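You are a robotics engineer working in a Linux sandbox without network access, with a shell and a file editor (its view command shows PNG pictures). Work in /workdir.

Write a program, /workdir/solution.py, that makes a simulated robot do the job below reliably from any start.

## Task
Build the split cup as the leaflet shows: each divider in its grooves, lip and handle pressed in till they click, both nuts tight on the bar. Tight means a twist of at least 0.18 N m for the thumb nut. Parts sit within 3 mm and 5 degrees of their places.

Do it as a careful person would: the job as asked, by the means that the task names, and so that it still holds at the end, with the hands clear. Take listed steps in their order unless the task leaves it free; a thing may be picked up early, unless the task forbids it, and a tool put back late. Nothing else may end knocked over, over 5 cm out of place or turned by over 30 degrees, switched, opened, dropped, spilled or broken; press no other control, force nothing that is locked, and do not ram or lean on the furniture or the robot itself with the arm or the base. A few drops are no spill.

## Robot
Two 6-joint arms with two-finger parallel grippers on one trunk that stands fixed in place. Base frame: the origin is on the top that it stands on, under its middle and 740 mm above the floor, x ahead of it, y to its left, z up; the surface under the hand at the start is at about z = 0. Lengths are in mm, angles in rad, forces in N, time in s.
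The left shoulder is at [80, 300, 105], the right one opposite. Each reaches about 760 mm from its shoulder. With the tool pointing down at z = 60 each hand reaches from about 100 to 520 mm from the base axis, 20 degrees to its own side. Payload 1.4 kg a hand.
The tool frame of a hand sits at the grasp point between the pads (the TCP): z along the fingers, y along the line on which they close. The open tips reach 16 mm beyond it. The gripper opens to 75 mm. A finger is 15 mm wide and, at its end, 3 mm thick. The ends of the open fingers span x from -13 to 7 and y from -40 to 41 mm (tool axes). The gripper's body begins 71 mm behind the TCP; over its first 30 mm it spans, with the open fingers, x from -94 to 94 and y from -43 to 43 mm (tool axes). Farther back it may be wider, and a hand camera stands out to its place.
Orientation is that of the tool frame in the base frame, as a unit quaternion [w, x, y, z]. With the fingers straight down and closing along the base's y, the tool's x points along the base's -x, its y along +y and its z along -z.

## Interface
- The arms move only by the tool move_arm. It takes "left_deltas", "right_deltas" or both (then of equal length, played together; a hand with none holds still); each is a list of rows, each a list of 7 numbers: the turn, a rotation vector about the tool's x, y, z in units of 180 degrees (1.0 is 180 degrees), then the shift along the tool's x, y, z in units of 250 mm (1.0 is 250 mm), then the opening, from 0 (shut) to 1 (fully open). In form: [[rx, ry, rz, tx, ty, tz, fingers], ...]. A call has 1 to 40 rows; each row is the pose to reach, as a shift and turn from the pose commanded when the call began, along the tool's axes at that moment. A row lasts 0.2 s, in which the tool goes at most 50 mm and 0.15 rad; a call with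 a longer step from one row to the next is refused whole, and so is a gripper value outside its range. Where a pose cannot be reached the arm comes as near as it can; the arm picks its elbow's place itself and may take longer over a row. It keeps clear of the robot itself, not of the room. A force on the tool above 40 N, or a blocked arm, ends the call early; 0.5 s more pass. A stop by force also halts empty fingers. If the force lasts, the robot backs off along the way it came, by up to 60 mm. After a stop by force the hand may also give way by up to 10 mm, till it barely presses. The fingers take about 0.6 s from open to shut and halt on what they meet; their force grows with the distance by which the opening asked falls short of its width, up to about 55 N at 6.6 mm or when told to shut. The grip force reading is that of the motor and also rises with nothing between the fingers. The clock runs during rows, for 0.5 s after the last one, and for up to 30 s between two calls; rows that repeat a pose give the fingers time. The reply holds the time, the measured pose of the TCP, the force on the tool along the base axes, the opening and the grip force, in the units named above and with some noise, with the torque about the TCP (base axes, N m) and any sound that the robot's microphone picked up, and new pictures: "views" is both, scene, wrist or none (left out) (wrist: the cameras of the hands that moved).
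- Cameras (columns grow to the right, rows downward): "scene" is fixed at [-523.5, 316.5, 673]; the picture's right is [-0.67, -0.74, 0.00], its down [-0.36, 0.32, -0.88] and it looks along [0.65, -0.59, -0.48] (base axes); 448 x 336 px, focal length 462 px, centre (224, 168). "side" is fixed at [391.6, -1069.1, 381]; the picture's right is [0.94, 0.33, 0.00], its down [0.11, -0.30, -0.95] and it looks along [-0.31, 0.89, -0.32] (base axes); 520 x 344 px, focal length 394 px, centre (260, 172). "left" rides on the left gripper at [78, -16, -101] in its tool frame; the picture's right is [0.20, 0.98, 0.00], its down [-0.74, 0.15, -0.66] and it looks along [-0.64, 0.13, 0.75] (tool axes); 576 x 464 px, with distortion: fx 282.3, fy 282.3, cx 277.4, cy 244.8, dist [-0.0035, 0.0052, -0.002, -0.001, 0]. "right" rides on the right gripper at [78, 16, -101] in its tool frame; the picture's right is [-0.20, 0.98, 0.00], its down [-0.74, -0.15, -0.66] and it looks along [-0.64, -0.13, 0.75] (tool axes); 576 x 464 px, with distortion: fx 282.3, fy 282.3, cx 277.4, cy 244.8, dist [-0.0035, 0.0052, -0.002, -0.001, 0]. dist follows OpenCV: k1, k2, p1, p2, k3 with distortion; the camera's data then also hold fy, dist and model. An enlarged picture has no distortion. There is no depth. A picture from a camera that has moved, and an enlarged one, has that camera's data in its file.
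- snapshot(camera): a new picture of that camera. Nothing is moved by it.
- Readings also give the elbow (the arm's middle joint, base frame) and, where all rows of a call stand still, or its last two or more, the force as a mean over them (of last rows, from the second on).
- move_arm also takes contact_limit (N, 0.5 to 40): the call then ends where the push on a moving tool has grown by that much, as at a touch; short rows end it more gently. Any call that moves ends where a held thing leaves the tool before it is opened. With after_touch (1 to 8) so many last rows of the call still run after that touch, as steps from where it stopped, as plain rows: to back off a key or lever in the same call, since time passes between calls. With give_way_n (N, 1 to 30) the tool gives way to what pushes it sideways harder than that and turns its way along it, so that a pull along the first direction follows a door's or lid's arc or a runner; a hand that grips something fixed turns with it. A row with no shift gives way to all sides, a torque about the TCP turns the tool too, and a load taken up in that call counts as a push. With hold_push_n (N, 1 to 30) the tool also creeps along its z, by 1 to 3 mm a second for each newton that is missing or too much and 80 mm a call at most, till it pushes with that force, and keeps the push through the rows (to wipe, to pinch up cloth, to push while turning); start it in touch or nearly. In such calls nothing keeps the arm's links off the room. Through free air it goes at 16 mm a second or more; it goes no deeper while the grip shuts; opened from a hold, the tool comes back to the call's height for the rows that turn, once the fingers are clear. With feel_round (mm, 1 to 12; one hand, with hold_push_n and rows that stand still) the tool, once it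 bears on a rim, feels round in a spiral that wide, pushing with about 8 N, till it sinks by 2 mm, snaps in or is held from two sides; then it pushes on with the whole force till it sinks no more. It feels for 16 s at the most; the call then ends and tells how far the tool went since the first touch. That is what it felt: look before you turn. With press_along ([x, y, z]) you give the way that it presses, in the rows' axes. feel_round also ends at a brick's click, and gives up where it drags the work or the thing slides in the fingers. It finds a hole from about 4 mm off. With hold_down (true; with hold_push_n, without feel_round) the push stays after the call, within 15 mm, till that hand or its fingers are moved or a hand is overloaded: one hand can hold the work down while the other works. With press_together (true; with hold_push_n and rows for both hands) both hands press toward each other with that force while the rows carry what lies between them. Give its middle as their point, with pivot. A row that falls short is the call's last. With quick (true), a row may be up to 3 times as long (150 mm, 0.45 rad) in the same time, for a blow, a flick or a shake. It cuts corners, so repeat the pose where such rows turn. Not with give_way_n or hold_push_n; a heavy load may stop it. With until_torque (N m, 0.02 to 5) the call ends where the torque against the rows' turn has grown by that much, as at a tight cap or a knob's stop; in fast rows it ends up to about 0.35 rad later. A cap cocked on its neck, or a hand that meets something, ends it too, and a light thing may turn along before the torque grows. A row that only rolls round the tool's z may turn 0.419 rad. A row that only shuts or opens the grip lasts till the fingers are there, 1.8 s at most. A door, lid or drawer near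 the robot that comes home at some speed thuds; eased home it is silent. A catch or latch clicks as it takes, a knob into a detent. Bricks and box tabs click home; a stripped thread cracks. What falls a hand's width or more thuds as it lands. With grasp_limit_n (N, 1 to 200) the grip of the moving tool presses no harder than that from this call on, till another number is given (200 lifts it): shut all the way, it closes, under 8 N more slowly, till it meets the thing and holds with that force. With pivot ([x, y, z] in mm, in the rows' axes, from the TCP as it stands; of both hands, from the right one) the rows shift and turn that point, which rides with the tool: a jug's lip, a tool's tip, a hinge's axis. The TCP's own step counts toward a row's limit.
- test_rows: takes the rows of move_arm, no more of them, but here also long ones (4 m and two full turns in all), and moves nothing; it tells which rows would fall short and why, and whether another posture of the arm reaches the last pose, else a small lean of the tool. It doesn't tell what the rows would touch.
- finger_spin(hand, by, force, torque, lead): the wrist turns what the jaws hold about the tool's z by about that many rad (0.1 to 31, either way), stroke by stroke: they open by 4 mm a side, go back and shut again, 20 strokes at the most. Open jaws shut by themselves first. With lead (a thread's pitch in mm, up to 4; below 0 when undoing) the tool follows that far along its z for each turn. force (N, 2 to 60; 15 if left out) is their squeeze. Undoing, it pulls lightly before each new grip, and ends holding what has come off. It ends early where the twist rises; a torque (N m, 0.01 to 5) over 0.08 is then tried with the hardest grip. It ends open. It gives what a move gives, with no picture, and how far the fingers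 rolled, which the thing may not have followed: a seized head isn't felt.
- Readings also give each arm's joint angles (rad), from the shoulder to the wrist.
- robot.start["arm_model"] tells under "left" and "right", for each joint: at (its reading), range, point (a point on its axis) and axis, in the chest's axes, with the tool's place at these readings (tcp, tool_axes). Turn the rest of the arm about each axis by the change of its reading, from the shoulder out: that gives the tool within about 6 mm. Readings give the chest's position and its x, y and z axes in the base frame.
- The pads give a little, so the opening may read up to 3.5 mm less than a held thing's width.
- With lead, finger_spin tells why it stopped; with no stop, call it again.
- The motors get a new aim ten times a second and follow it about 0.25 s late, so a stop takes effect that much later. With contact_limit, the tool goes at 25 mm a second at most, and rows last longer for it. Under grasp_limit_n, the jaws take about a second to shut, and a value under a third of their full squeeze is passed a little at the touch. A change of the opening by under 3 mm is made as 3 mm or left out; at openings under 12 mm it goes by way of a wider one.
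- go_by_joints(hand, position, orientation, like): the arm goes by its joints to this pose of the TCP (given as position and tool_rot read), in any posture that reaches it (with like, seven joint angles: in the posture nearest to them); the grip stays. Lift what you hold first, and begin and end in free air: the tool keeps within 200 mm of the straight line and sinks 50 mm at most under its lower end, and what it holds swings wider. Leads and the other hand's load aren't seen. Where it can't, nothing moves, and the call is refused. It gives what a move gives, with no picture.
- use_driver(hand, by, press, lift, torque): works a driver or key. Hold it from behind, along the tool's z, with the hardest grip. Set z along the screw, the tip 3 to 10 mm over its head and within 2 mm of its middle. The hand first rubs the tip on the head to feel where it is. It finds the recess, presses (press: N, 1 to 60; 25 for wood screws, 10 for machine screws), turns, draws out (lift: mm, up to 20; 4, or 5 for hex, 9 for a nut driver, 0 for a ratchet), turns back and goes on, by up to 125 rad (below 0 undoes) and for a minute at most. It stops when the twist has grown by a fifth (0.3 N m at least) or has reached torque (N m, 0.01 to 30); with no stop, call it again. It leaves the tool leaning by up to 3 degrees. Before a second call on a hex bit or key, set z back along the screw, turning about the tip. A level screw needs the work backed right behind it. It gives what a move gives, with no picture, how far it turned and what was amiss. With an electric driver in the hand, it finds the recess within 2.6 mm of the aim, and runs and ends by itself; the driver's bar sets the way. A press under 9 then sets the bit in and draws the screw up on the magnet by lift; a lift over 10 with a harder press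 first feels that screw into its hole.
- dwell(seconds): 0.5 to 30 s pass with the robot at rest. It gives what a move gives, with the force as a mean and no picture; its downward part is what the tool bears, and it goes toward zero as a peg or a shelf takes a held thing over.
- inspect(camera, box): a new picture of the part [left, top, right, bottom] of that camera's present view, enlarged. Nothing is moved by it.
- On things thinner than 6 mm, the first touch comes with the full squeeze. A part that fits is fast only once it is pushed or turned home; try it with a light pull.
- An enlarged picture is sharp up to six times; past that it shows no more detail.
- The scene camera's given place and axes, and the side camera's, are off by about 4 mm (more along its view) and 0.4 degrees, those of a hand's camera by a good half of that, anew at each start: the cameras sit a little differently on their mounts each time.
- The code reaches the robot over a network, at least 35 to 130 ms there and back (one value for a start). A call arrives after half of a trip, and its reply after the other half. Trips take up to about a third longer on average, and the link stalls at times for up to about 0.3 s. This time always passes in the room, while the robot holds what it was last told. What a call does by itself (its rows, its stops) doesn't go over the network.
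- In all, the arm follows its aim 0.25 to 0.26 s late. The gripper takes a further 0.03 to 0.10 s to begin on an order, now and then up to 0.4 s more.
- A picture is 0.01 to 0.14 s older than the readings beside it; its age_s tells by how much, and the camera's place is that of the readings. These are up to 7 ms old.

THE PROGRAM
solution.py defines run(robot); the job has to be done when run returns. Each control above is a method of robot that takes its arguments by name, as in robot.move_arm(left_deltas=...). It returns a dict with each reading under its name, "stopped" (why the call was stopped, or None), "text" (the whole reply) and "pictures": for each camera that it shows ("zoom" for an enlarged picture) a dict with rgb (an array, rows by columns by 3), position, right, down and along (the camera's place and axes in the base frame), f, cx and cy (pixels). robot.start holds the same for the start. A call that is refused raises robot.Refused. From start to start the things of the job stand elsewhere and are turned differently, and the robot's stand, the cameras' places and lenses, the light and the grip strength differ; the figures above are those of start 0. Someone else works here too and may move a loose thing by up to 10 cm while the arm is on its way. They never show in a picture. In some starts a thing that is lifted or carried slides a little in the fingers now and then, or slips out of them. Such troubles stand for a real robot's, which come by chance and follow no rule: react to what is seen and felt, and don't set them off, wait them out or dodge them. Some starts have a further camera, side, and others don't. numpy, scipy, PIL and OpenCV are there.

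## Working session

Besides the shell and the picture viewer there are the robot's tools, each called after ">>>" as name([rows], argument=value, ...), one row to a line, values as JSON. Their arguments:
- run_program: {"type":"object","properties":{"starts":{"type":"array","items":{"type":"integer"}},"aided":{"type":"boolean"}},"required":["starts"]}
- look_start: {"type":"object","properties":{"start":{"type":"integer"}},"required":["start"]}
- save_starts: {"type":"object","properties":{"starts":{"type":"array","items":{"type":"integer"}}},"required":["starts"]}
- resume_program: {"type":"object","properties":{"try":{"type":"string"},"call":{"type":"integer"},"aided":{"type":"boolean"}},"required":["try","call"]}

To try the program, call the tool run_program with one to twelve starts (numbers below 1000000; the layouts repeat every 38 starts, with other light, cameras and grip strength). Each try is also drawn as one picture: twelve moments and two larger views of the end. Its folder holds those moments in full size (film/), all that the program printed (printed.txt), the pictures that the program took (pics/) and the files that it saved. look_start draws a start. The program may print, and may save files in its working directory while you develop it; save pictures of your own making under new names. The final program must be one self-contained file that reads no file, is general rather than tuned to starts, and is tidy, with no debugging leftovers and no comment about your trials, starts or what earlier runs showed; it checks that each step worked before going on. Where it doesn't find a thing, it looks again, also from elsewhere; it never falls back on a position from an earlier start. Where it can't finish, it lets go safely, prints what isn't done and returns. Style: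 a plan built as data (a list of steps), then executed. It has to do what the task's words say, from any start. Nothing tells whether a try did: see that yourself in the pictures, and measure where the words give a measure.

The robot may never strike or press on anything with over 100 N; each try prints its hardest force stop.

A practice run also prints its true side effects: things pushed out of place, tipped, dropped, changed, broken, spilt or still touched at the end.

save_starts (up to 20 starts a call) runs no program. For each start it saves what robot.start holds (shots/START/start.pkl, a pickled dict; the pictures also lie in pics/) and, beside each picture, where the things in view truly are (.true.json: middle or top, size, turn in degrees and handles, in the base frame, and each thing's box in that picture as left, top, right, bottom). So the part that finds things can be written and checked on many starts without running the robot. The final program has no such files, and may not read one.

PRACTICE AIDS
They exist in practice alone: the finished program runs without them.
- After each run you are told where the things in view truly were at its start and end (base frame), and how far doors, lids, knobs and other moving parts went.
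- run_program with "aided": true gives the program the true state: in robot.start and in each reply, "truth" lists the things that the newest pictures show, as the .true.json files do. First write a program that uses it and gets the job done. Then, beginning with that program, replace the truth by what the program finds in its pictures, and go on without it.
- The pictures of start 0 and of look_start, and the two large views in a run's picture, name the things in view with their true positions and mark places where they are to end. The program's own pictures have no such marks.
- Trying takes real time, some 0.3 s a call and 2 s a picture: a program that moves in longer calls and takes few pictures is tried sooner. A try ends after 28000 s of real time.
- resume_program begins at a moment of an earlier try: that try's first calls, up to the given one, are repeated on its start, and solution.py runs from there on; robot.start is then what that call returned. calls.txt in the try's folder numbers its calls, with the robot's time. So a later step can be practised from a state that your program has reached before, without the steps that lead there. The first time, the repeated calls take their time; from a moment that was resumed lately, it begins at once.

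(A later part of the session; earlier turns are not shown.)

```bash
cd /workdir && cat LIB && wc -l src/*.py && cat build.py dev_head.py && cat src/geo.py src/chain.py
```

```text
geo chain shapes models vision calibration arm survey parts bench job
  164 src/arm.py
  197 src/bench.py
   67 src/calibration.py
   99 src/chain.py
   84 src/geo.py
  201 src/job.py
  104 src/models.py
   53 src/parts.py
  105 src/shapes.py
   81 src/survey.py
  240 src/vision.py
 1395 total
import sys,re
def join(names):
    out=[]
    for n in names:
        t=open(n if '/' in n or n.endswith('.py') else f'src/{n}.py').read()
        t=re.sub(r'^from \w+ import \*\n','',t,flags=re.M).strip('\n')
        out.append(t)
    return '\n\n\n'.join(out)+'\n'
if __name__=='__main__':
    open('solution.py','w').write(join(sys.argv[1:]+['dev_head.py']))
import pickle as _pk, time as _tm, traceback as _tb
class _Rec:
    def __init__(s,robot):
        s._r=robot; s.start=robot.start; s.Refused=robot.Refused; s.log=[('start',{},s._slim(robot.start))]
    def _slim(s,r):
        r=dict(r); r['pictures']={k:dict(v,rgb=cv2.imencode('.png',v['rgb'])[1].tobytes()) for k,v in (r.get('pictures') or {}).items()}
        return r
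    def __getattr__(s,name):
        def call(**kw):
            try: r=getattr(s._r,name)(**kw)
            except s.Refused as e:
                s.log.append((name,kw,{'refused':str(e)})); raise
            s.log.append((name,kw,s._slim(r))); return r
        return call
_REC=None; _OUT=None
def dbg(*a):
    with np.printoptions(precision=2,suppress=True,linewidth=250):
        print(f'[{len(_REC.log)-1 if _REC else 0}]',*[round(float(x),2) if isinstance(x,(float,np.floating)) else x for x in a],file=_OUT,flush=True)
_run=run
def run(robot):
    global _REC,_OUT
    _OUT=open('debug.txt','w')
    _REC=_Rec(robot); t=_tm.process_time()
    try: _run(_REC)
    except Exception: print(_tb.format_exc())
    finally:
        print('cpu',round(_tm.process_time()-t),'calls',len(_REC.log),'pictures',sum(len(e[2].get('pictures',())) for e in _REC.log))
        _pk.dump(_REC.log,open('log.pkl','wb'))
def g6(a,b):
    g=gap_between(a,b); return np.r_[g[:3],np.degrees(g[3:])]
def ext(arm,point,zoom=4,cam=None):
    P=arm.robot.start['pictures']; cam=cam or ('side' if 'side' in P else 'scene'); p=P[cam]; v=np.array(point)-p['position']; d=v@p['along']
    H,W=p['rgb'].shape[:2]; a,b=W/zoom/2,H/zoom/2
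    u=np.clip(p['cx']+p['f']*(v@p['right'])/d,a,W-a); w=np.clip(p['cy']+p['f']*(v@p['down'])/d,b,H-b)
    arm.robot.inspect(camera=cam,box=[float(u-a),float(w-b),float(u+a),float(w+b)]); dbg('ext picture')
def t6(a,b): return twist_of(inverse(a)@b)*[1,1,1,57.3,57.3,57.3]
_SAVED=[]
def _wrap(cls,name):
    f=getattr(cls,name)
    def g(self,view,what,*a,**k):
        shape=FIXTURES[what] if isinstance(what,str) else what.kind.shape
        get=lambda:self.frames[what] if isinstance(what,str) else self.place(what)
        names={id(v):n for n,v in globals().items() if isinstance(v,Shape)}
        rec=dict(call=len(_REC.log)-1,n=len(view.pictures),fn=name,shape=names[id(shape)],before=get(),hand=view.hand,camera=view.camera,opening=view.opening,blockers=[(names[id(s)],p) for s,p in self.things(what)])
        _SAVED.append(rec)
        try: return f(self,view,what,*a,**k)
        finally: rec['after']=rec['camera']@inverse(view.camera)@get(); _pk.dump(_SAVED,open('fits.pkl','wb'))
    setattr(cls,name,g)
for _n in ('sight_fixture','sight_resting','sight_held'): _wrap(Bench,_n)
from dataclasses import dataclass, replace
from functools import lru_cache
from itertools import product

import cv2
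import numpy as np
from scipy.optimize import least_squares, linear_sum_assignment
from scipy.spatial import ConvexHull
from scipy.spatial.transform import Rotation


# ---------------------------------------------------------------- poses (4 x 4, mm)

def turn_matrix(vector):
    return cv2.Rodrigues(np.asarray(vector, float))[0]


def turn_vector(matrix):
    return Rotation.from_matrix(matrix[:3, :3]).as_rotvec()


def pose(shift=(0, 0, 0), axes=None):
    result = np.eye(4)
    result[:3, 3] = shift
    if axes is not None:
        result[:3, :3] = axes[:3, :3]
    return result


def shifted(x=0.0, y=0.0, z=0.0):
    return pose((x, y, z))


def turned(x=0.0, y=0.0, z=0.0):
    """A turn about the origin, as a rotation vector in degrees."""
    return pose(axes=turn_matrix(np.radians([x, y, z])))


def inverse(place):
    return pose(-place[:3, :3].T @ place[:3, 3], place[:3, :3].T)


def apply(place, points):
    return np.asarray(points, float) @ place[:3, :3].T + place[:3, 3]


def nudge(twist):
    """The pose for a shift (mm) and a rotation vector (rad)."""
    return pose(twist[:3], turn_matrix(twist[3:]))


def twist_of(place):
    return np.r_[place[:3, 3], turn_vector(place)]


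def unit(vector):
    vector = np.asarray(vector, float)
    return vector / (np.linalg.norm(vector, axis=-1, keepdims=True) + 1e-12)


def squared_up(axes):
    """The rotation nearest to a matrix of rounded axes."""
    left, _, right = np.linalg.svd(axes)
    return left @ right


def gap_between(here, there):
    """Shift and rotation vector from one pose to another, along the axes both are given in."""
    return np.r_[there[:3, 3] - here[:3, 3], turn_vector(there[:3, :3] @ here[:3, :3].T)]


def swung(place, pivot, vector):
    """A pose turned about a point by a rotation vector (rad)."""
    return pose(pivot, turn_matrix(vector)) @ pose(-np.asarray(pivot)) @ place


def between(here, there, share):
    gap = gap_between(here, there) * share
    return pose(here[:3, 3] + gap[:3], turn_matrix(gap[3:]) @ here[:3, :3])


def heading_of(place):
    """Where a pose's x axis points, seen from above (degrees)."""
    return np.degrees(np.arctan2(place[1, 0], place[0, 0]))
from geo import *

# ---------------------------------------------------------------- kinematics

MOVING_JOINTS = [0, 1, 3, 4, 5, 6]
WRIST_PITCH = 3
LIMIT_MARGIN = 0.015
DOWN = pose(axes=np.diag([-1.0, 1.0, -1.0]))


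def pointing_down(point, heading):
    """The tool upright at a point, its camera looking along the heading (degrees)."""
    return pose(point) @ turned(z=heading) @ DOWN


class Chain:
    """The right arm as its own model describes it. Joints may come as one set or as many."""

    def __init__(self, start):
        model = start["arm_model"]["right"]
        chest = np.round(start["chest position"])
        self.zero = np.array(model["at"])[MOVING_JOINTS]
        self.low, self.high = np.array(model["range"])[MOVING_JOINTS].T
        self.points = np.array(model["point"])[MOVING_JOINTS] + chest
        self.axes = unit(np.array(model["axis"])[MOVING_JOINTS])
        self.home = pose(model["tcp"] + chest, squared_up(np.array(model["tool_axes"]).T))
        self.foot = self.points[0] * [1, 1, 0]
        self.screws = np.zeros((6, 4, 4))
        self.screws[:, :3, :3] = np.cross(np.eye(3), self.axes[:, None])
        self.screws[:, :3, 3] = np.cross(self.points, self.axes)

    def links(self, joints):
        change = (np.asarray(joints) - self.zero)[..., None, None]
        links = np.eye(4) + np.sin(change) * self.screws + (1 - np.cos(change)) * (self.screws @ self.screws)
        for i in range(1, 6):
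            links[..., i, :, :] = links[..., i - 1, :, :] @ links[..., i, :, :]
        return links

    def tool(self, joints):
        return self.links(joints)[..., -1, :, :] @ self.home

    def skeleton(self, joints):
        """A point on each joint's axis, the axes, and the tool's pose."""
        links = self.links(joints)
        points = (links[..., :3, :3] @ self.points[..., None])[..., 0] + links[..., :3, 3]
        axes = (links[..., :3, :3] @ self.axes[..., None])[..., 0]
        return points, axes, links[..., -1, :, :] @ self.home

    def jacobian(self, joints, pivot=(0, 0, 0)):
        points, axes, tool = self.skeleton(joints)
        return np.hstack([np.cross(axes, apply(tool, pivot) - points), axes]).T

    def weight_torques(self, joints):
        """Roughly what each joint bears of the arm's own weight (N m)."""
        points, axes, tool = self.skeleton(joints)
        ends = np.concatenate([points[..., 1:, :], tool[..., None, :3, 3]], axis=-2)
        levers = (points + ends)[..., None, :, :] / 2 - points[..., :, None, :]
        borne = np.triu(np.ones((6, 6))) * [0, 14, 10, 4.5, 4, 7]
        moments = np.cross((levers * borne[..., None]).sum(-2), [0, 0, -1e-3])
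        return (moments * axes).sum(-1)

    def solve(self, target, near, forward=None, pivot=(0, 0, 0), most_pitch=np.inf):
        """Joints near the given ones that give the pose, or None.

        Where the wrist would bend by more than most_pitch, the tool leans about the pivot instead.
        """
        forward = forward or self.tool
        joints = np.array(near, float)
        for _ in range(60):
            gap = gap_between(forward(joints) @ pose(pivot), target @ pose(pivot))
            jacobian, room = self.jacobian(joints, pivot), most_pitch - joints[WRIST_PITCH]
            step = np.linalg.lstsq(jacobian, gap, rcond=None)[0]
            if step[WRIST_PITCH] > room:
                gap -= jacobian[:, WRIST_PITCH] * room
                jacobian[:3, WRIST_PITCH] = 0
                step = np.linalg.lstsq(jacobian, gap, rcond=None)[0]
                step[WRIST_PITCH] = room
            joints += step * 0.4 / max(0.4, np.abs(step).max())
            if np.abs(step).max() < 1e-4:
                return joints
        return None

    def posture_for(self, target):
        """A first guess at the joints for a pose, with the elbow up."""
        bearing = np.radians(self.bearing(target[:3, 3]))
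        roll = bearing - np.arctan2(-target[0, 1], target[1, 1])
        return np.array([bearing, 0.2, 1.7, 1.2, np.pi / 2, (roll + np.pi) % (2 * np.pi) - np.pi])

    def allows(self, joints, margin=LIMIT_MARGIN):
        return joints is not None and bool(np.all((joints > self.low + margin) & (joints < self.high - margin)))

    def bearing(self, point):
        return np.degrees(np.arctan2(point[1] - self.foot[1], point[0] - self.foot[0]))

    def reach(self, point):
        return np.linalg.norm((np.asarray(point) - self.foot)[..., :2], axis=-1)

    def around(self, bearing, reach, height):
        return self.foot + apply(turned(z=bearing), (reach, 0, height))
```

```bash
cd /workdir && cat src/arm.py src/parts.py
```

```text
from calibration import *

# ---------------------------------------------------------------- moving and looking

FULL_OPENING = 75.0
JOINT_LAG = np.array([0.003, 0.003, 0.0045, 0.005, 0.004, 0.004])
JOINT_STIFFNESS = np.array([80.0, 80.0, 80.0, 10.0, 10.0, 10.0])


class Trouble(Exception):
    """Something did not go as it should."""


class Arm:
    """The right arm. Poses are true ones, in the calibration's world."""

    def __init__(self, robot):
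        self.robot = robot
        self.chain = Chain(robot.start)
        self.calibration = Calibration(self.chain)
        self.lens = Picture(robot.start["pictures"]["right"])
        self.sounds = []
        self.note(robot.start)
        self.goal = self.joints
        self.lead = np.zeros(6)
        self.asked_opening = FULL_OPENING
        self.adrift = True

    def note(self, reply):
        w, x, y, z = reply["right_tool_rot"]
        rough = np.array(reply["right_joint angles"])[MOVING_JOINTS]
        fine = self.chain.solve(pose(reply["right_position"], Rotation.from_quat([x, y, z, w]).as_matrix()), rough)
        self.joints = rough if fine is None else fine
        self.opening = reply["right_opening"]
        self.force = np.array(reply.get("right_mean force", reply["right_wrist_force"]))
        self.torque = np.array(reply["right_torque"])
        self.sounds.append(reply.get("heard") or "")
        self.reply = reply  #DBG
        extra = {k: v for k, v in reply.items() if not k.startswith(("left", "right_", "chest", "right joints allow")) and k not in ("time", "text", "pictures", "truth", "arm_model") and v is not None}  #DBG
        if extra: dbg("  >>", extra)  #DBG

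    def heard(self, *words):
        return any(word in sound for word in words for sound in self.sounds)

    @property
    def pose(self):
        return self.calibration.hand(self.joints)

    @property
    def goal_pose(self):
        return self.calibration.hand(self.goal)

    def joints_for(self, target, pivot=(0, 0, TIP), near=None):
        """Joints for a pose, or None. Where the wrist can't bend that far, the tool leans about the pivot."""
        joints = self.chain.solve(target, self.chain.posture_for(target) if near is None else near,
                                  self.calibration.hand, pivot, self.chain.high[WRIST_PITCH] - 1.1 * LIMIT_MARGIN)
        return joints if self.chain.allows(joints) else None

    def reachable_joints(self, target, pivot=(0, 0, TIP), near=None):
        joints = self.joints_for(target, pivot, near)
        if joints is None:
            raise Trouble("a place is out of the arm's reach")
        return joints

    def anchor(self):
        """Give the arm its present goal outright, so that later rows start from a known pose."""
        target = self.chain.tool(self.goal)
        x, y, z, w = Rotation.from_matrix(target[:3, :3]).as_quat().tolist()
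        self.note(self.robot.go_by_joints(hand="right", position=target[:3, 3].tolist(), orientation=[w, x, y, z],
                                          like=np.insert(self.goal, 2, 0).tolist()))
        self.lead, self.adrift = np.zeros(6), False

    def play(self, goals, opening=None, leads=None, **options):
        """Run through joint goals, a row each, leading each joint by its lag. False if stopped early."""
        self.asked_opening = self.asked_opening if opening is None else opening
        goals = list(zip(goals, [None] * len(goals) if leads is None else leads))
        while goals:
            origin, rows = inverse(self.chain.tool(self.goal + self.lead)), []
            while goals and len(rows) < 40 and (not rows or np.linalg.norm(rows[-1][:3]) < 0.85):
                goal, lead = goals.pop(0)
                led = np.clip(self.lead + 1.5 * (goal - self.goal), np.minimum(-JOINT_LAG, 0.9 * self.lead),
                              np.maximum(JOINT_LAG, 0.9 * self.lead)) if lead is None else lead
                self.goal, self.lead = goal, np.clip(goal + led, self.chain.low + 0.004, self.chain.high - 0.004) - goal
                twist = twist_of(origin @ self.chain.tool(self.goal + self.lead))
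                rows.append(np.r_[twist[3:] / np.pi, twist[:3] / 250, self.asked_opening / FULL_OPENING].tolist())
            reply = self.robot.move_arm(right_deltas=rows, **options)
            self.note(reply)
            if reply["stopped"] or "out of reach" in reply["text"]:
                self.goal, self.lead, self.adrift = self.joints, np.zeros(6), True
                return False
        return True

    def line_to(self, target, pivot=(0, 0, TIP), step=20.0, start=None):
        """Joint goals that take the pivot straight to where it is at the target."""
        goals = [self.goal if start is None else start]
        here, there = self.calibration.hand(goals[0]) @ pose(pivot), target @ pose(pivot)
        gap = gap_between(here, there)
        count = int(max(np.linalg.norm(gap[:3]) / step, np.linalg.norm(gap[3:]) / 0.1)) + 1
        for k in range(1, count + 1):
            goals.append(self.reachable_joints(between(here, there, k / count) @ inverse(pose(pivot)), pivot, goals[-1]))
        return goals[1:]

    def glide(self, target, pivot=(0, 0, TIP), step=20.0, **options):
        return self.play(self.line_to(target, pivot, step), **options)

    def lower(self, target, pivot=(0, 0, TIP)):
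        """Glide down in short stages, and stop where the hand is held up. Tells whether it got there."""
        goals = self.line_to(target, pivot, 4)
        for first in range(0, len(goals), 3):
            if not self.play(goals[first:first + 3]) or (apply(self.pose, pivot) - apply(self.goal_pose, pivot))[2] > 5:
                dbg("  HELD UP", g6(self.goal_pose, self.pose))  #DBG
                return False
        return True

    def swing_to(self, joints, opening=None):
        """Turn all joints evenly to new angles, easing in and out."""
        change = np.abs(joints - self.goal)
        count = int((change[0] + change[4] + change[5] + 1.5 * change[1:4].max()) / 0.1) + 2
        speeds = np.minimum(np.minimum(np.arange(1, count + 1), np.arange(count, 0, -1)), 3)
        shares = np.cumsum(speeds) / speeds.sum()
        if not self.play(self.goal + shares[:, None] * (joints - self.goal), opening):
            raise Trouble("the arm met something on its way")

    def settle(self, target, points, tolerance, tries=8):
        """Work against the joints' friction till the points (tool axes) are over their places. Tells the miss."""
        points = np.atleast_2d(points)
        goal = self.reachable_joints(target, points.mean(0), self.goal)
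        wanted = apply(self.calibration.hand(goal), points)
        if np.abs(goal - self.goal).max() > 0.008 and not self.glide(target, points.mean(0), 5):
            return np.inf
        self.goal, self.lead = goal, self.goal + self.lead - goal
        for attempt in range(tries + 1):
            miss = np.linalg.norm((wanted - apply(self.pose, points)) * [1, 1, 0.4], axis=1).max()
            lead = np.clip(self.lead + 0.8 * (goal - self.joints), -0.025, 0.025)
            if miss < tolerance or attempt == tries or not self.play([goal], leads=[lead]):
                dbg("  settle", attempt, miss)  #DBG
                return miss

    def bear_down(self, force, point):
        """Wind up the joints so that the point (tool axes) presses straight down with that force (N)."""
        heights = apply(self.goal_pose, point)[2] - (self.calibration.hand(self.goal + 1e-3 * np.eye(6)) @ [*point, 1])[:, 2]
        lead = heights * force / JOINT_STIFFNESS
        count = int(np.abs(lead - self.lead).max() / 0.012) + 2
        return self.play([self.goal] * count, leads=np.linspace(self.lead, lead, count + 1)[1:])

    def set_opening(self, opening, **options):
        self.play([self.goal] * 3, opening, [self.lead] * 3, **options)

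    def blank_view(self):
        return self.calibration.posed(View([], self.joints, self.opening))

    def look(self, *subjects):
        """A view with a close picture of each set of points, or else with the camera's whole picture."""
        view = self.blank_view()
        for points in subjects:
            pixels = self.lens.project(apply(inverse(view.camera), points))
            low, high = (pixels.min(0) - 14).clip(0, self.lens.size), (pixels.max(0) + 14).clip(0, self.lens.size)
            half = self.lens.size * np.clip(((high - low) / self.lens.size).max(), 0.2, 1) / 2
            middle = ((low + high) / 2).clip(half, self.lens.size - half)
            frame = np.r_[middle - half, middle + half].round().astype(int).tolist()
            view.pictures.append(Picture(self.robot.inspect(camera="right", box=frame)["pictures"]["zoom"]))
        if not subjects:
            view.pictures.append(Picture(self.robot.snapshot(camera="right")["pictures"]["right"]))
        return view
from survey import *

# ---------------------------------------------------------------- the parts, and how each is handled


@dataclass(eq=False)
class Kind:
    """A kind of part. Poses and points are in the part's own axes."""
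    name: str
    shape: Shape
    home: str          # what holds it to begin with
    turns: tuple       # turns about its z (degrees) that leave it looking the same
    holds: list        # poses in which the hand may take it
    width: float       # of what lies between the fingers
    opening: float     # of the fingers while they come and go
    feet: list         # points that go in first
    travel: float      # from the first touch down to its seat
    play: tuple        # how far it may lie from where it is thought to rest (mm, degrees)


@dataclass(eq=False)
class Part:
    """A part, and its pose in the axes of what holds it: a fixture, the table or the hand."""
    kind: Kind
    holder: str
    rest: np.ndarray
    gripped: np.ndarray = None  # its pose in the hand when it was taken, or last slid


def pinch(y, z, lean=0):
    """The hand closing along x with its tips at (0, y, z), leaning toward its camera (degrees)."""
    return shifted(0, y, z) @ turned(x=lean) @ pointing_down((0, 0, TIP), 90)


def divider_kind(name, shape):
    end = shape.corners[:, 1].max()
    return Kind(f"{name} divider", shape, "rack", (0, 180), [pinch(-7, 50)], 2.3, 14, [(0, end, 0), (0, -end, 0)],
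                RIM - FLOOR, (1, 2, 1, 0.7, 1.5, 0.7))


WIDE_DIVIDER, MEDIUM_DIVIDER = divider_kind("wide", WIDE), divider_kind("medium", MEDIUM)
NARROW_DIVIDER = divider_kind("narrow", NARROW)
DIVIDERS = (WIDE_DIVIDER, MEDIUM_DIVIDER, MEDIUM_DIVIDER, NARROW_DIVIDER, NARROW_DIVIDER)
POURING_LIP = Kind("lip", LIP, "stand", (0,), [pinch(-3, 28, lean) for lean in (15, 35)], 40.5, 52,
                   [(10, 0, 0), (-10, 0, 0)], 21, (1, 1, 1, 2, 1, 1))
CUP_HANDLE = Kind("handle", HANDLE, "stand", (0,), [pinch(1, 28.5, lean) for lean in (12, 35)], 15.3, 27,
                  [(4, 0, 0), (-4, 0, 0)], 25, (1, 1, 1, 2, 1, 1))
CLAMP_BAR = Kind("bar", BAR, "table", (0, 180),
                 [pinch(y, 2, lean) for lean in (0, 15, 30) for y in (-9, 6, -24, 20, -38, 33, 46, -52, 58)],
                 21.7, 33, [(0, STUD_X, 0), (0, -STUD_X, 0)], STUD_TOP - POST_TOP, (3, 3, 1.5, 0.7, 0.7, 3))
THUMB_NUT = Kind("nut", NUT, "table", tuple(range(0, 360, 30)), [pinch(-3, 2)], 28.7, 40, [(0, 0, 0)],
                 STUD_TOP - POST_TOP - BAR_HEIGHT, (3, 3, 1.5, 0.7, 0.7, 8))
FIXTURES = {"cup": CUP, "rack": RACK, "stand": STAND}
```

```bash
cd /workdir && cat src/bench.py src/job.py exp/nut0.py
```

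```text
from parts import *

# ---------------------------------------------------------------- knowing what stands where

CARRY_HEIGHT = 140.0
SEEN = 0.6


def levelled(place):
    return shifted(*place[:2, 3]) @ turned(z=heading_of(place))


def likely_places(views, shape, headings, centre=None):
    """Where on the table the views may show a shape, the likeliest place first."""
    matches, places = [], []
    for view in views:
        middle, radius = (view.ground_point(view.pictures[0].centre, 0), 330) if centre is None else (centre, 130)
        for guess in view.search(shape, np.eye(4), middle, radius, headings, 3):
            match = view.locate(shape, guess.place, (3, 3, 1.5, 0.7, 0.7, headings.step), reach=0, tries=1)
            matches.append(Match(match.place, match.quality * guess.quality))
    for match in sorted(matches, key=lambda match: -match.quality):
        if all(np.linalg.norm((match.place - place)[:2, 3]) > 12 for place in places):
            places.append(match.place)
    return places


class Bench:
    """The fixtures and parts found so far, each where it was last seen."""

    def __init__(self, arm):
        self.arm = arm
        self.views = []
        self.frames = {"table": np.eye(4)}
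        self.parts = []

    def frame(self, holder):
        return self.arm.pose if holder == "hand" else self.frames[holder]

    def place(self, part):
        return self.frame(part.holder) @ part.rest

    def hand_over(self, part, holder, place=None):
        part.rest, part.holder = inverse(self.frame(holder)) @ (self.place(part) if place is None else place), holder

    @property
    def held(self):
        return next((part for part in self.parts if part.holder == "hand"), None)

    def things(self, without=None):
        fixtures = [(shape, self.frames[name]) for name, shape in FIXTURES.items() if name in self.frames and name != without]
        return fixtures + [(part.kind.shape, self.place(part)) for part in self.parts if part is not without]

    # ---- getting about

    def lowest_point(self):
        """The lowest point of the hand or of what it holds, in the tool's axes."""
        return self.held.rest[:3, 3] if self.held else np.array([0, 0, TIP])

    def aloft(self, target):
        """A pose straight over the target, from which the hand and its load pass over everything."""
        points = np.array([(0, 0, TIP), *(apply(self.held.rest, self.held.kind.shape.corners) if self.held else ())])
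        return shifted(z=max(0.0, CARRY_HEIGHT - apply(target, points)[:, 2].min())) @ target

    def rise(self):
        self.arm.glide(self.aloft(self.arm.goal_pose), self.lowest_point(), 12)
        if self.arm.adrift:
            self.arm.anchor()

    def travel(self, target, opening=None):
        """Go up, across and down to a pose."""
        self.rise()
        self.arm.swing_to(self.arm.reachable_joints(self.aloft(target), self.lowest_point()), opening)
        if not self.arm.lower(target, self.lowest_point()):
            raise Trouble("the hand met something on its way down")

    # ---- looking

    def sight_fixture(self, view, name, learn=False):
        calibration, shape = self.arm.calibration, FIXTURES[name]
        match = view.locate(shape, calibration.place(name), (2, 2, 2, 0.6, 0.6, 0.6), self.things(name))
        dbg("  fixture", name, match.quality, g6(self.frames[name] @ pose(shape.middle), match.place @ pose(shape.middle)))  #DBG
        if match.quality < 0.45:
            raise Trouble(f"the {name} isn't where it was")
        seen = inverse(view.camera) @ match.place
        if learn:
            calibration.learn(name, shape, view, match.place)
        self.frames[name] = calibration.posed(view).camera @ seen

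    def sight_resting(self, view, part, reach=5):
        """Whether the view shows the part about where it was thought to rest."""
        play = (0.7, 1, 2, 1.5, 0.7, part.kind.play[5]) if part.holder == "cup" else part.kind.play
        match = view.locate(part.kind.shape, self.place(part), play, self.things(part), reach)
        dbg("  resting", part.kind.name, match.quality, g6(self.place(part), match.place))  #DBG
        if match.quality > SEEN:
            self.hand_over(part, part.holder, match.place)
        return match.quality > SEEN

    def sight_held(self, view, part):
        """Whether the view shows the part between the fingers, where it may have slid."""
        shape, expected, blockers = part.kind.shape, self.arm.pose @ part.gripped, self.things(part)
        firm, loose = (0.3, 0.7, 0.7, 0.7, 0.3, 0.3), (0.12, 8, 12, 8, 0.12, 0.12)
        match = view.locate(shape, expected, firm, blockers, reach=0, tries=1)
        slid = best_of(view.fit(shape, expected @ shifted(0, y, z), loose, blockers, (4, 2.5, 1.5, 1, 0.5), expected)
                       for y in (-8, 0, 8) for z in (7, 0, -7, -14, -21))
        slid = view.fit(shape, slid.place, loose, blockers, (1, 0.5, 0.3), expected)
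        dbg("  held", part.kind.name, match.quality, t6(expected, match.place), "slid", slid.quality, t6(expected, slid.place))  #DBG
        if slid.quality > max(match.quality + 0.06, SEEN):
            match, part.gripped = slid, inverse(self.arm.pose) @ slid.place
            dbg("  SLID")  #DBG
        if match.quality > SEEN:
            self.hand_over(part, "hand", match.place)
        return match.quality > SEEN

    def look_over(self, place, turn):
        """A whole picture from high over a place, along its x axis turned by that much (degrees) or the other way."""
        bearing = self.arm.chain.bearing(place[:3, 3])
        heading = bearing + (heading_of(place) + turn - bearing + 90) % 180 - 90
        self.travel(pointing_down((*place[:2, 3], SURVEY_HEIGHT), heading) @ shifted(30), 3)
        self.arm.set_opening(3)
        self.views.append(self.arm.look())
        return self.views[-1]

    def find(self, name, shape, headings):
        """A close view of a shape that rests on the table, and its place. Looks round anew if need be."""
        across = 90 * (np.ptp(shape.corners[:, 0]) > np.ptp(shape.corners[:, 1]))
        for ring in (None, *SURVEY_RINGS):
            if ring:
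                self.rise()
                self.views = look_round(self.arm, *ring)
            for rough in likely_places(self.views, shape, headings)[:2]:
                sightings = []
                for place in likely_places([self.look_over(rough, across)], shape, headings, rough[:3, 3])[:2]:
                    view = self.arm.look(apply(place, shape.corners))
                    match = view.locate(shape, place, (3, 3, 2, 0.7, 0.7, headings.step), self.things())
                    in_view = view.pictures[0].holds(apply(inverse(view.camera) @ match.place, shape.points)).mean()
                    dbg("  find", name, match.quality, in_view, match.place[:3, 3], heading_of(match.place))  #DBG
                    sightings.append((match.quality * in_view, view, match.place))
                quality, view, place = max(sightings, key=lambda sighting: sighting[0], default=(0, None, None))
                if quality > SEEN:
                    return view, place
        raise Trouble(f"the {name} isn't to be seen")

    def find_fixture(self, name, filled, headings):
        view, place = self.find(name, filled, headings)
        seen = inverse(view.camera) @ place
        self.arm.calibration.learn(name, FIXTURES[name], view, place)
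        self.frames[name] = self.arm.calibration.posed(view).camera @ seen
        return view

    def find_loose(self, kind):
        span, step = 360 // len(kind.turns), 2 if len(kind.turns) <= 2 else 10
        self.parts.append(Part(kind, "table", self.find(kind.name, kind.shape, range(0, span, step))[1]))
        return self.parts[-1]

    # ---- room for the hand

    def seen_bare(self, spots):
        """Which spots on the table some view shows to be bare."""
        bare = np.zeros(len(spots), bool)
        for view in self.views:
            picture, seen = view.pictures[0], apply(inverse(view.camera), spots)
            table = np.median(picture.rgb[:picture.size[1] // 2:4, ::4], axis=(0, 1))
            shade = sample(picture.rgb, picture.project(seen)[None])[0] / table
            plain = (np.ptp(shade, axis=1) < 0.2 * shade.mean(1)) & (shade.mean(1) > 0.45)
            bare |= plain & picture.holds(seen) & view.unblocked(spots)
        return bare

    def room_round(self, points, without=None):
        return np.min([shape.distance(apply(inverse(place), points)) for shape, place in self.things(without)], axis=0)

    def room_for_hand(self, hand, opening, part):
        solid = hand_shape(opening, with_camera=True)
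        edges = np.vstack([apply(place, shape.points) for shape, place in [*self.things(part), (TRUNK, np.eye(4))]])
        return min(solid.distance(apply(inverse(hand), edges)).min(), self.room_round(apply(hand, solid.corners), part).min())

    def crowding(self, hand, part):
        """How much the hand, about to take a part, is hemmed in by known things and by unknown ones."""
        body = apply(hand, [(x, y, -68) for x in np.linspace(-100, 100, 13) for y in (-50, -30, 0, 30, 50)])
        spots = body * [1, 1, 0]
        unknown = (body[:, 2] < CARRY_HEIGHT) & (self.room_round(spots + [0, 0, 3]) > 12) & ~self.seen_bare(spots)
        room = self.room_for_hand(hand, part.kind.opening, part)
        return unknown.sum() + 3 * max(0, 8 - room) + 100 * (room < 0)

    def way_out(self, part):
        """A shift that lifts a held part just off the table and takes it from under what overhangs it."""
        points, best = apply(self.place(part), part.kind.shape.points[::3]), (-np.inf, None)
        for distance, direction in [(0, 0), *product((15, 30, 45, 60), range(0, 360, 30))]:
            shift = apply(turned(z=direction), (distance, 0, 7))
            rising = np.vstack([points + shift + [0, 0, z] for z in range(0, 110, 12)])
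            room = min(self.room_round(rising, part).min(),
                       *(self.room_for_hand(pose(shift * share) @ self.arm.pose, round(self.arm.opening), part) for share in (0.5, 1)))
            if room > best[0] + 1:
                best = room, shift
            if room > 6:
                break
        dbg("  way out", *best)  #DBG
        return best[1]
from bench import *

# ---------------------------------------------------------------- taking stock


def find_cup(bench):
    bench.views = survey(bench.arm)
    calibrate(bench.arm, bench.views)
    bench.frames["cup"] = bench.arm.calibration.place("cup")


def find_dividers(bench):
    slots = [shifted(x, 0, BOARD_TOP) for x in RACK_SLOTS]
    view = bench.find_fixture("rack", FULL_RACK, range(0, 180, 3))
    rack, evidence = bench.frames["rack"], np.zeros((5, 5))
    for i, slot in enumerate(slots):
        blockers = [(RACK, rack)] + [(NARROW, rack @ other) for other in slots if other is not slot]
        for j, kind in enumerate(DIVIDERS):
            match = view.locate(kind.shape, rack @ slot, kind.play, blockers, reach=3)
            evidence[i, j] = (match.quality - 0.4) * match.length
    dbg(evidence[:, ::2].T)  #DBG
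    bench.parts += [Part(DIVIDERS[j], "rack", slots[i]) for i, j in zip(*linear_sum_assignment(evidence, maximize=True))]


def find_lip_and_handle(bench):
    bench.find_fixture("stand", FULL_STAND, range(0, 360, 4))
    bench.parts += [Part(POURING_LIP, "stand", LIP_IN_STAND), Part(CUP_HANDLE, "stand", HANDLE_IN_STAND)]


# ---------------------------------------------------------------- taking a part


def awkwardness(arm, target):
    """How ill a pose suits the arm: a wrist that is rolled far, or can't bend far enough."""
    joints = arm.joints_for(target)
    if joints is None:
        return np.inf
    lean = np.linalg.norm(gap_between(arm.calibration.hand(joints), target)[3:])
    return (joints[5] / 1.6) ** 4 + np.degrees(lean)


def facing(bench, part, place, hold):
    """Of the turns of a place that are all the same to the part, the one that suits the arm best."""
    return min((place @ turned(z=turn) for turn in part.kind.turns),
               key=lambda choice: awkwardness(bench.arm, bench.frames["cup"] @ choice @ hold))


def choose_hold(bench, part):
    choices = []
    for turn in part.kind.turns:
        for rank, hold in enumerate(part.kind.holds):
            hand = bench.place(part) @ turned(z=turn) @ hold
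            choices.append((0.5 * rank + awkwardness(bench.arm, hand) + bench.crowding(hand, part), turn, hold))
    cost, turn, hold = min(choices, key=lambda choice: choice[0])
    dbg("  holds", np.array([choice[0] for choice in choices]), "heading", heading_of(bench.place(part) @ turned(z=turn + 90)))  #DBG
    if cost > 100:
        raise Trouble(f"the {part.kind.name} leaves the hand no room")
    part.rest = part.rest @ turned(z=turn)
    return hold


def look_at(bench, part, fixture, learn=False):
    """Bring the places of a part and of the fixture at it up to date. Tells whether the part was seen."""
    subjects = [apply(bench.place(part), part.kind.shape.points)]
    if fixture in FIXTURES:
        subjects.append(apply(bench.frames[fixture], FIXTURES[fixture].points))
    view = bench.arm.look(*subjects)
    wide = replace(view, pictures=view.pictures[::-1])
    if part.holder == "hand" and not bench.sight_held(view, part):
        return False
    if fixture in FIXTURES:
        bench.sight_fixture(wide, fixture, learn)
    return part.holder == "hand" or bench.sight_resting(bench.arm.calibration.posed(view), part)


def take(bench, part):
    arm, kind = bench.arm, part.kind
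    hold = choose_hold(bench, part)
    depth = kind.shape.corners[:, 2].max() - apply(hold, (0, 0, TIP))[2]
    bench.travel(shifted(z=depth + 14) @ bench.place(part) @ hold, kind.opening)
    arm.set_opening(kind.opening)
    if not look_at(bench, part, part.holder, learn=True):
        raise Trouble(f"the {kind.name} isn't where it was")
    target = bench.place(part) @ hold
    arm.settle(shifted(z=depth + 6) @ target, (0, 0, TIP), 1)
    if not arm.lower(target) or arm.settle(target, (0, 0, TIP), 0.6) > 2:
        raise Trouble(f"the fingers don't get round the {kind.name}")
    arm.set_opening(0)
    dbg("  grip", arm.opening, g6(target, arm.pose))  #DBG
    if abs(arm.opening - kind.width) > 1.8:
        raise Trouble(f"the fingers missed the {kind.name}")
    # The pads centre the part between them and square it up.
    offset = twist_of(inverse(arm.pose) @ target) * [1, 0, 1, 0, 1, 0]
    source, part.holder = part.holder, "hand"
    part.rest = part.gripped = nudge(offset) @ inverse(hold)
    if not look_at(bench, part, None):
        raise Trouble(f"the {kind.name} isn't between the fingers")
    part.gripped = part.rest
    if source == "table":
        shift = bench.way_out(part)
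        arm.glide(shifted(z=shift[2]) @ target, step=4)
        target = pose(shift) @ target
        arm.glide(target, step=6)
    arm.glide(shifted(z=32) @ target, bench.lowest_point(), 6)


# ---------------------------------------------------------------- putting a part in


def hand_for(bench, part, seat, height, aside=(0, 0)):
    """The pose of the hand that holds the part that high over its seat."""
    return bench.frames["cup"] @ seat @ shifted(*aside, height) @ inverse(part.rest)


def off_seat(bench, part, seat):
    """The part's shift (mm) and turn (degrees) from its seat."""
    twist = twist_of(inverse(bench.frames["cup"] @ seat) @ bench.place(part))
    return twist[:3], np.degrees(twist[3:])


def check_held(bench, part, learn=False):
    if not look_at(bench, part, "cup", learn):
        raise Trouble(f"the {part.kind.name} isn't between the fingers")


def line_up(bench, part, seat, aside):
    """Bring the part's feet just over what takes them, and look till they are seen there."""
    for height in (part.kind.travel + 6, *[part.kind.travel + 2.5] * 3):
        bench.arm.settle(hand_for(bench, part, seat, height, aside), apply(part.rest, part.kind.feet), 0.45)
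        check_held(bench, part)
        wanted = apply(bench.frames["cup"] @ seat @ shifted(*aside, height), part.kind.feet)
        miss = np.linalg.norm((apply(bench.place(part), part.kind.feet) - wanted)[:, :2], axis=1).max()
        dbg("  lined up", miss, *off_seat(bench, part, seat))  #DBG
        if miss < 0.8 and height < part.kind.travel + 3:
            return


def lead_in(bench, part, seat, depth):
    """Carry the part to its seat and lower it that deep into it, trying again a little aside where it catches."""
    arm, kind = bench.arm, part.kind
    bench.travel(hand_for(bench, part, seat, kind.travel + 20))
    arm.set_opening(0)
    check_held(bench, part, learn=True)
    for aside in ((0, 0), (0, 0), (0, 1), (0, -1), (1, 0), (-1, 0), (0, 2), (0, -2)):
        line_up(bench, part, seat, aside)
        arm.glide(hand_for(bench, part, seat, kind.travel - depth, aside), bench.lowest_point(), 2)
        dbg("  entered", *off_seat(bench, part, seat), arm.force)  #DBG
        if off_seat(bench, part, seat)[0][2] < kind.travel - depth + 3.5:
            return
    raise Trouble(f"the {kind.name} doesn't go in")


def let_go(bench, part, seat):
    """Open the fingers, go up, and see that the part sits in its seat."""
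    arm = bench.arm
    arm.set_opening(part.kind.width + 7)
    part.holder, part.rest = "cup", seat
    arm.glide(shifted(z=50) @ arm.goal_pose, step=8)
    arm.set_opening(part.kind.opening)
    seen = look_at(bench, part, "cup")
    shift, turn = off_seat(bench, part, seat)
    dbg("  SEATED", part.kind.name, seen, shift, turn)  #DBG
    if not seen or np.abs(shift).max() > 2.5 or np.abs(turn).max() > 4:
        raise Trouble(f"the {part.kind.name} isn't in its place")


def pick(bench, kind):
    part = next((part for part in bench.parts if part.kind is kind and part.holder != "cup"), None) or bench.find_loose(kind)
    take(bench, part)
    return part


def slide_in(bench, kind, seat):
    part = pick(bench, kind)
    seat = facing(bench, part, seat, inverse(part.rest))
    lead_in(bench, part, seat, 9)
    bench.arm.glide(hand_for(bench, part, seat, 0), bench.lowest_point(), 4)
    dbg("  down", *off_seat(bench, part, seat), bench.arm.force)  #DBG
    for force in (5, 10, 15):
        bench.arm.bear_down(force, bench.lowest_point())
        dbg("  pressed", force, *off_seat(bench, part, seat), bench.arm.force)  #DBG
        if off_seat(bench, part, seat)[0][2] < 1.5:
            break
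    bench.arm.bear_down(1, bench.lowest_point())
    let_go(bench, part, seat)


def click_in(bench, kind, seat):
    arm, part = bench.arm, pick(bench, kind)
    lead_in(bench, part, seat, 9)
    arm.sounds.clear()
    arm.glide(hand_for(bench, part, seat, 0), bench.lowest_point(), 3)
    dbg("  down", *off_seat(bench, part, seat), arm.force)  #DBG
    for force in (8, 14, 20, 26, 32):
        arm.bear_down(force, bench.lowest_point())
        dbg("  pressed", force, *off_seat(bench, part, seat), arm.force)  #DBG
        arm.bear_down(2, bench.lowest_point())
        dbg("  eased", force, *off_seat(bench, part, seat), arm.force)  #DBG
        if arm.heard("snap", "click"):
            break
    let_go(bench, part, seat)
def run(robot):
    arm=Arm(robot); bench=Bench(arm); find_cup(bench); find_lip_and_handle(bench)
    if 0:
      for kind,g in zip(DIVIDERS,(0,1,-1,2,-2)): slide_in(bench,kind,shifted(g*GROOVE_PITCH,0,FLOOR))
    click_in(bench,CUP_HANDLE,shifted(0,66.8,47))
    slide_in(bench,CLAMP_BAR,shifted(z=POST_TOP)@turned(z=90))
    part=pick(bench,THUMB_NUT); seat=shifted(STUD_X,0,POST_TOP+BAR_HEIGHT); cup=bench.frames['cup']
    seat=seat@turned(z=arm.chain.bearing((cup@seat)[:3,3])+112-90-heading_of(cup))
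    lead_in(bench,part,seat,3); check_held(bench,part); dbg('on',*off_seat(bench,part,seat)); ext(arm,bench.place(part)[:3,3],10)
    hold=inverse(part.rest); foot=bench.lowest_point()
    for stroke in range(13):
        h=off_seat(bench,part,seat)[0][2]; base=bench.frames['cup']@seat
        def arc(a0,a1,z0,z1,step):
            n=int(abs(a1-a0)/step)+1; q=[arm.goal]
            for a,z in zip(np.linspace(a0,a1,n+1)[1:],np.linspace(z0,z1,n+1)[1:]): q.append(arm.reachable_joints(base@shifted(z=z)@turned(z=a)@hold,foot,q[-1]))
            return q[1:]
        a=0
        for k in range(4):
            ok=arm.play(arc(a,a-60,h-3,h-3,6 if h>1.5 else 2),until_torque=.3); a-=60
            dbg('turn',stroke,a,ok,t6(base@turned(z=a),arm.pose@inverse(hold)),'lag',(arm.goal+arm.lead-arm.joints)*1000,arm.force,arm.torque)
            if not ok: break
        if not ok:
            for l in (.01,.02,.03,.04,.05,.06,.08,.1,.12,.15,.2):
                arm.play([arm.goal]*2,leads=[np.r_[0,0,0,0,0,l]]*2); dbg('twist',l,(arm.joints-arm.goal)*1000,arm.torque,arm.opening)
            arm.play([arm.goal]*2,leads=[np.r_[0,0,0,0,0,.1],np.zeros(6)])
        arm.set_opening(40); bench.hand_over(part,'cup')
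        if not ok: break
        arm.play(arc(a,0,h,h-.8,6)); arm.set_opening(40); part.rest=seat@shifted(z=h-.8)
        seen=look_at(bench,part,'cup'); dbg('nut',seen,*off_seat(bench,part,seat),[t for t in _REC.log[-1][2].get('truth',[]) if 'nut' in t['name'] and t['centre'][2]>50])
        if stroke in(0,3): ext(arm,bench.place(part)[:3,3],10)
        if not seen: return
        arm.settle(bench.place(part)@hold,foot,.7); arm.set_opening(0); dbg('grip',arm.opening)
    bench.rise(); ext(arm,bench.place(part)[:3,3],10)
```

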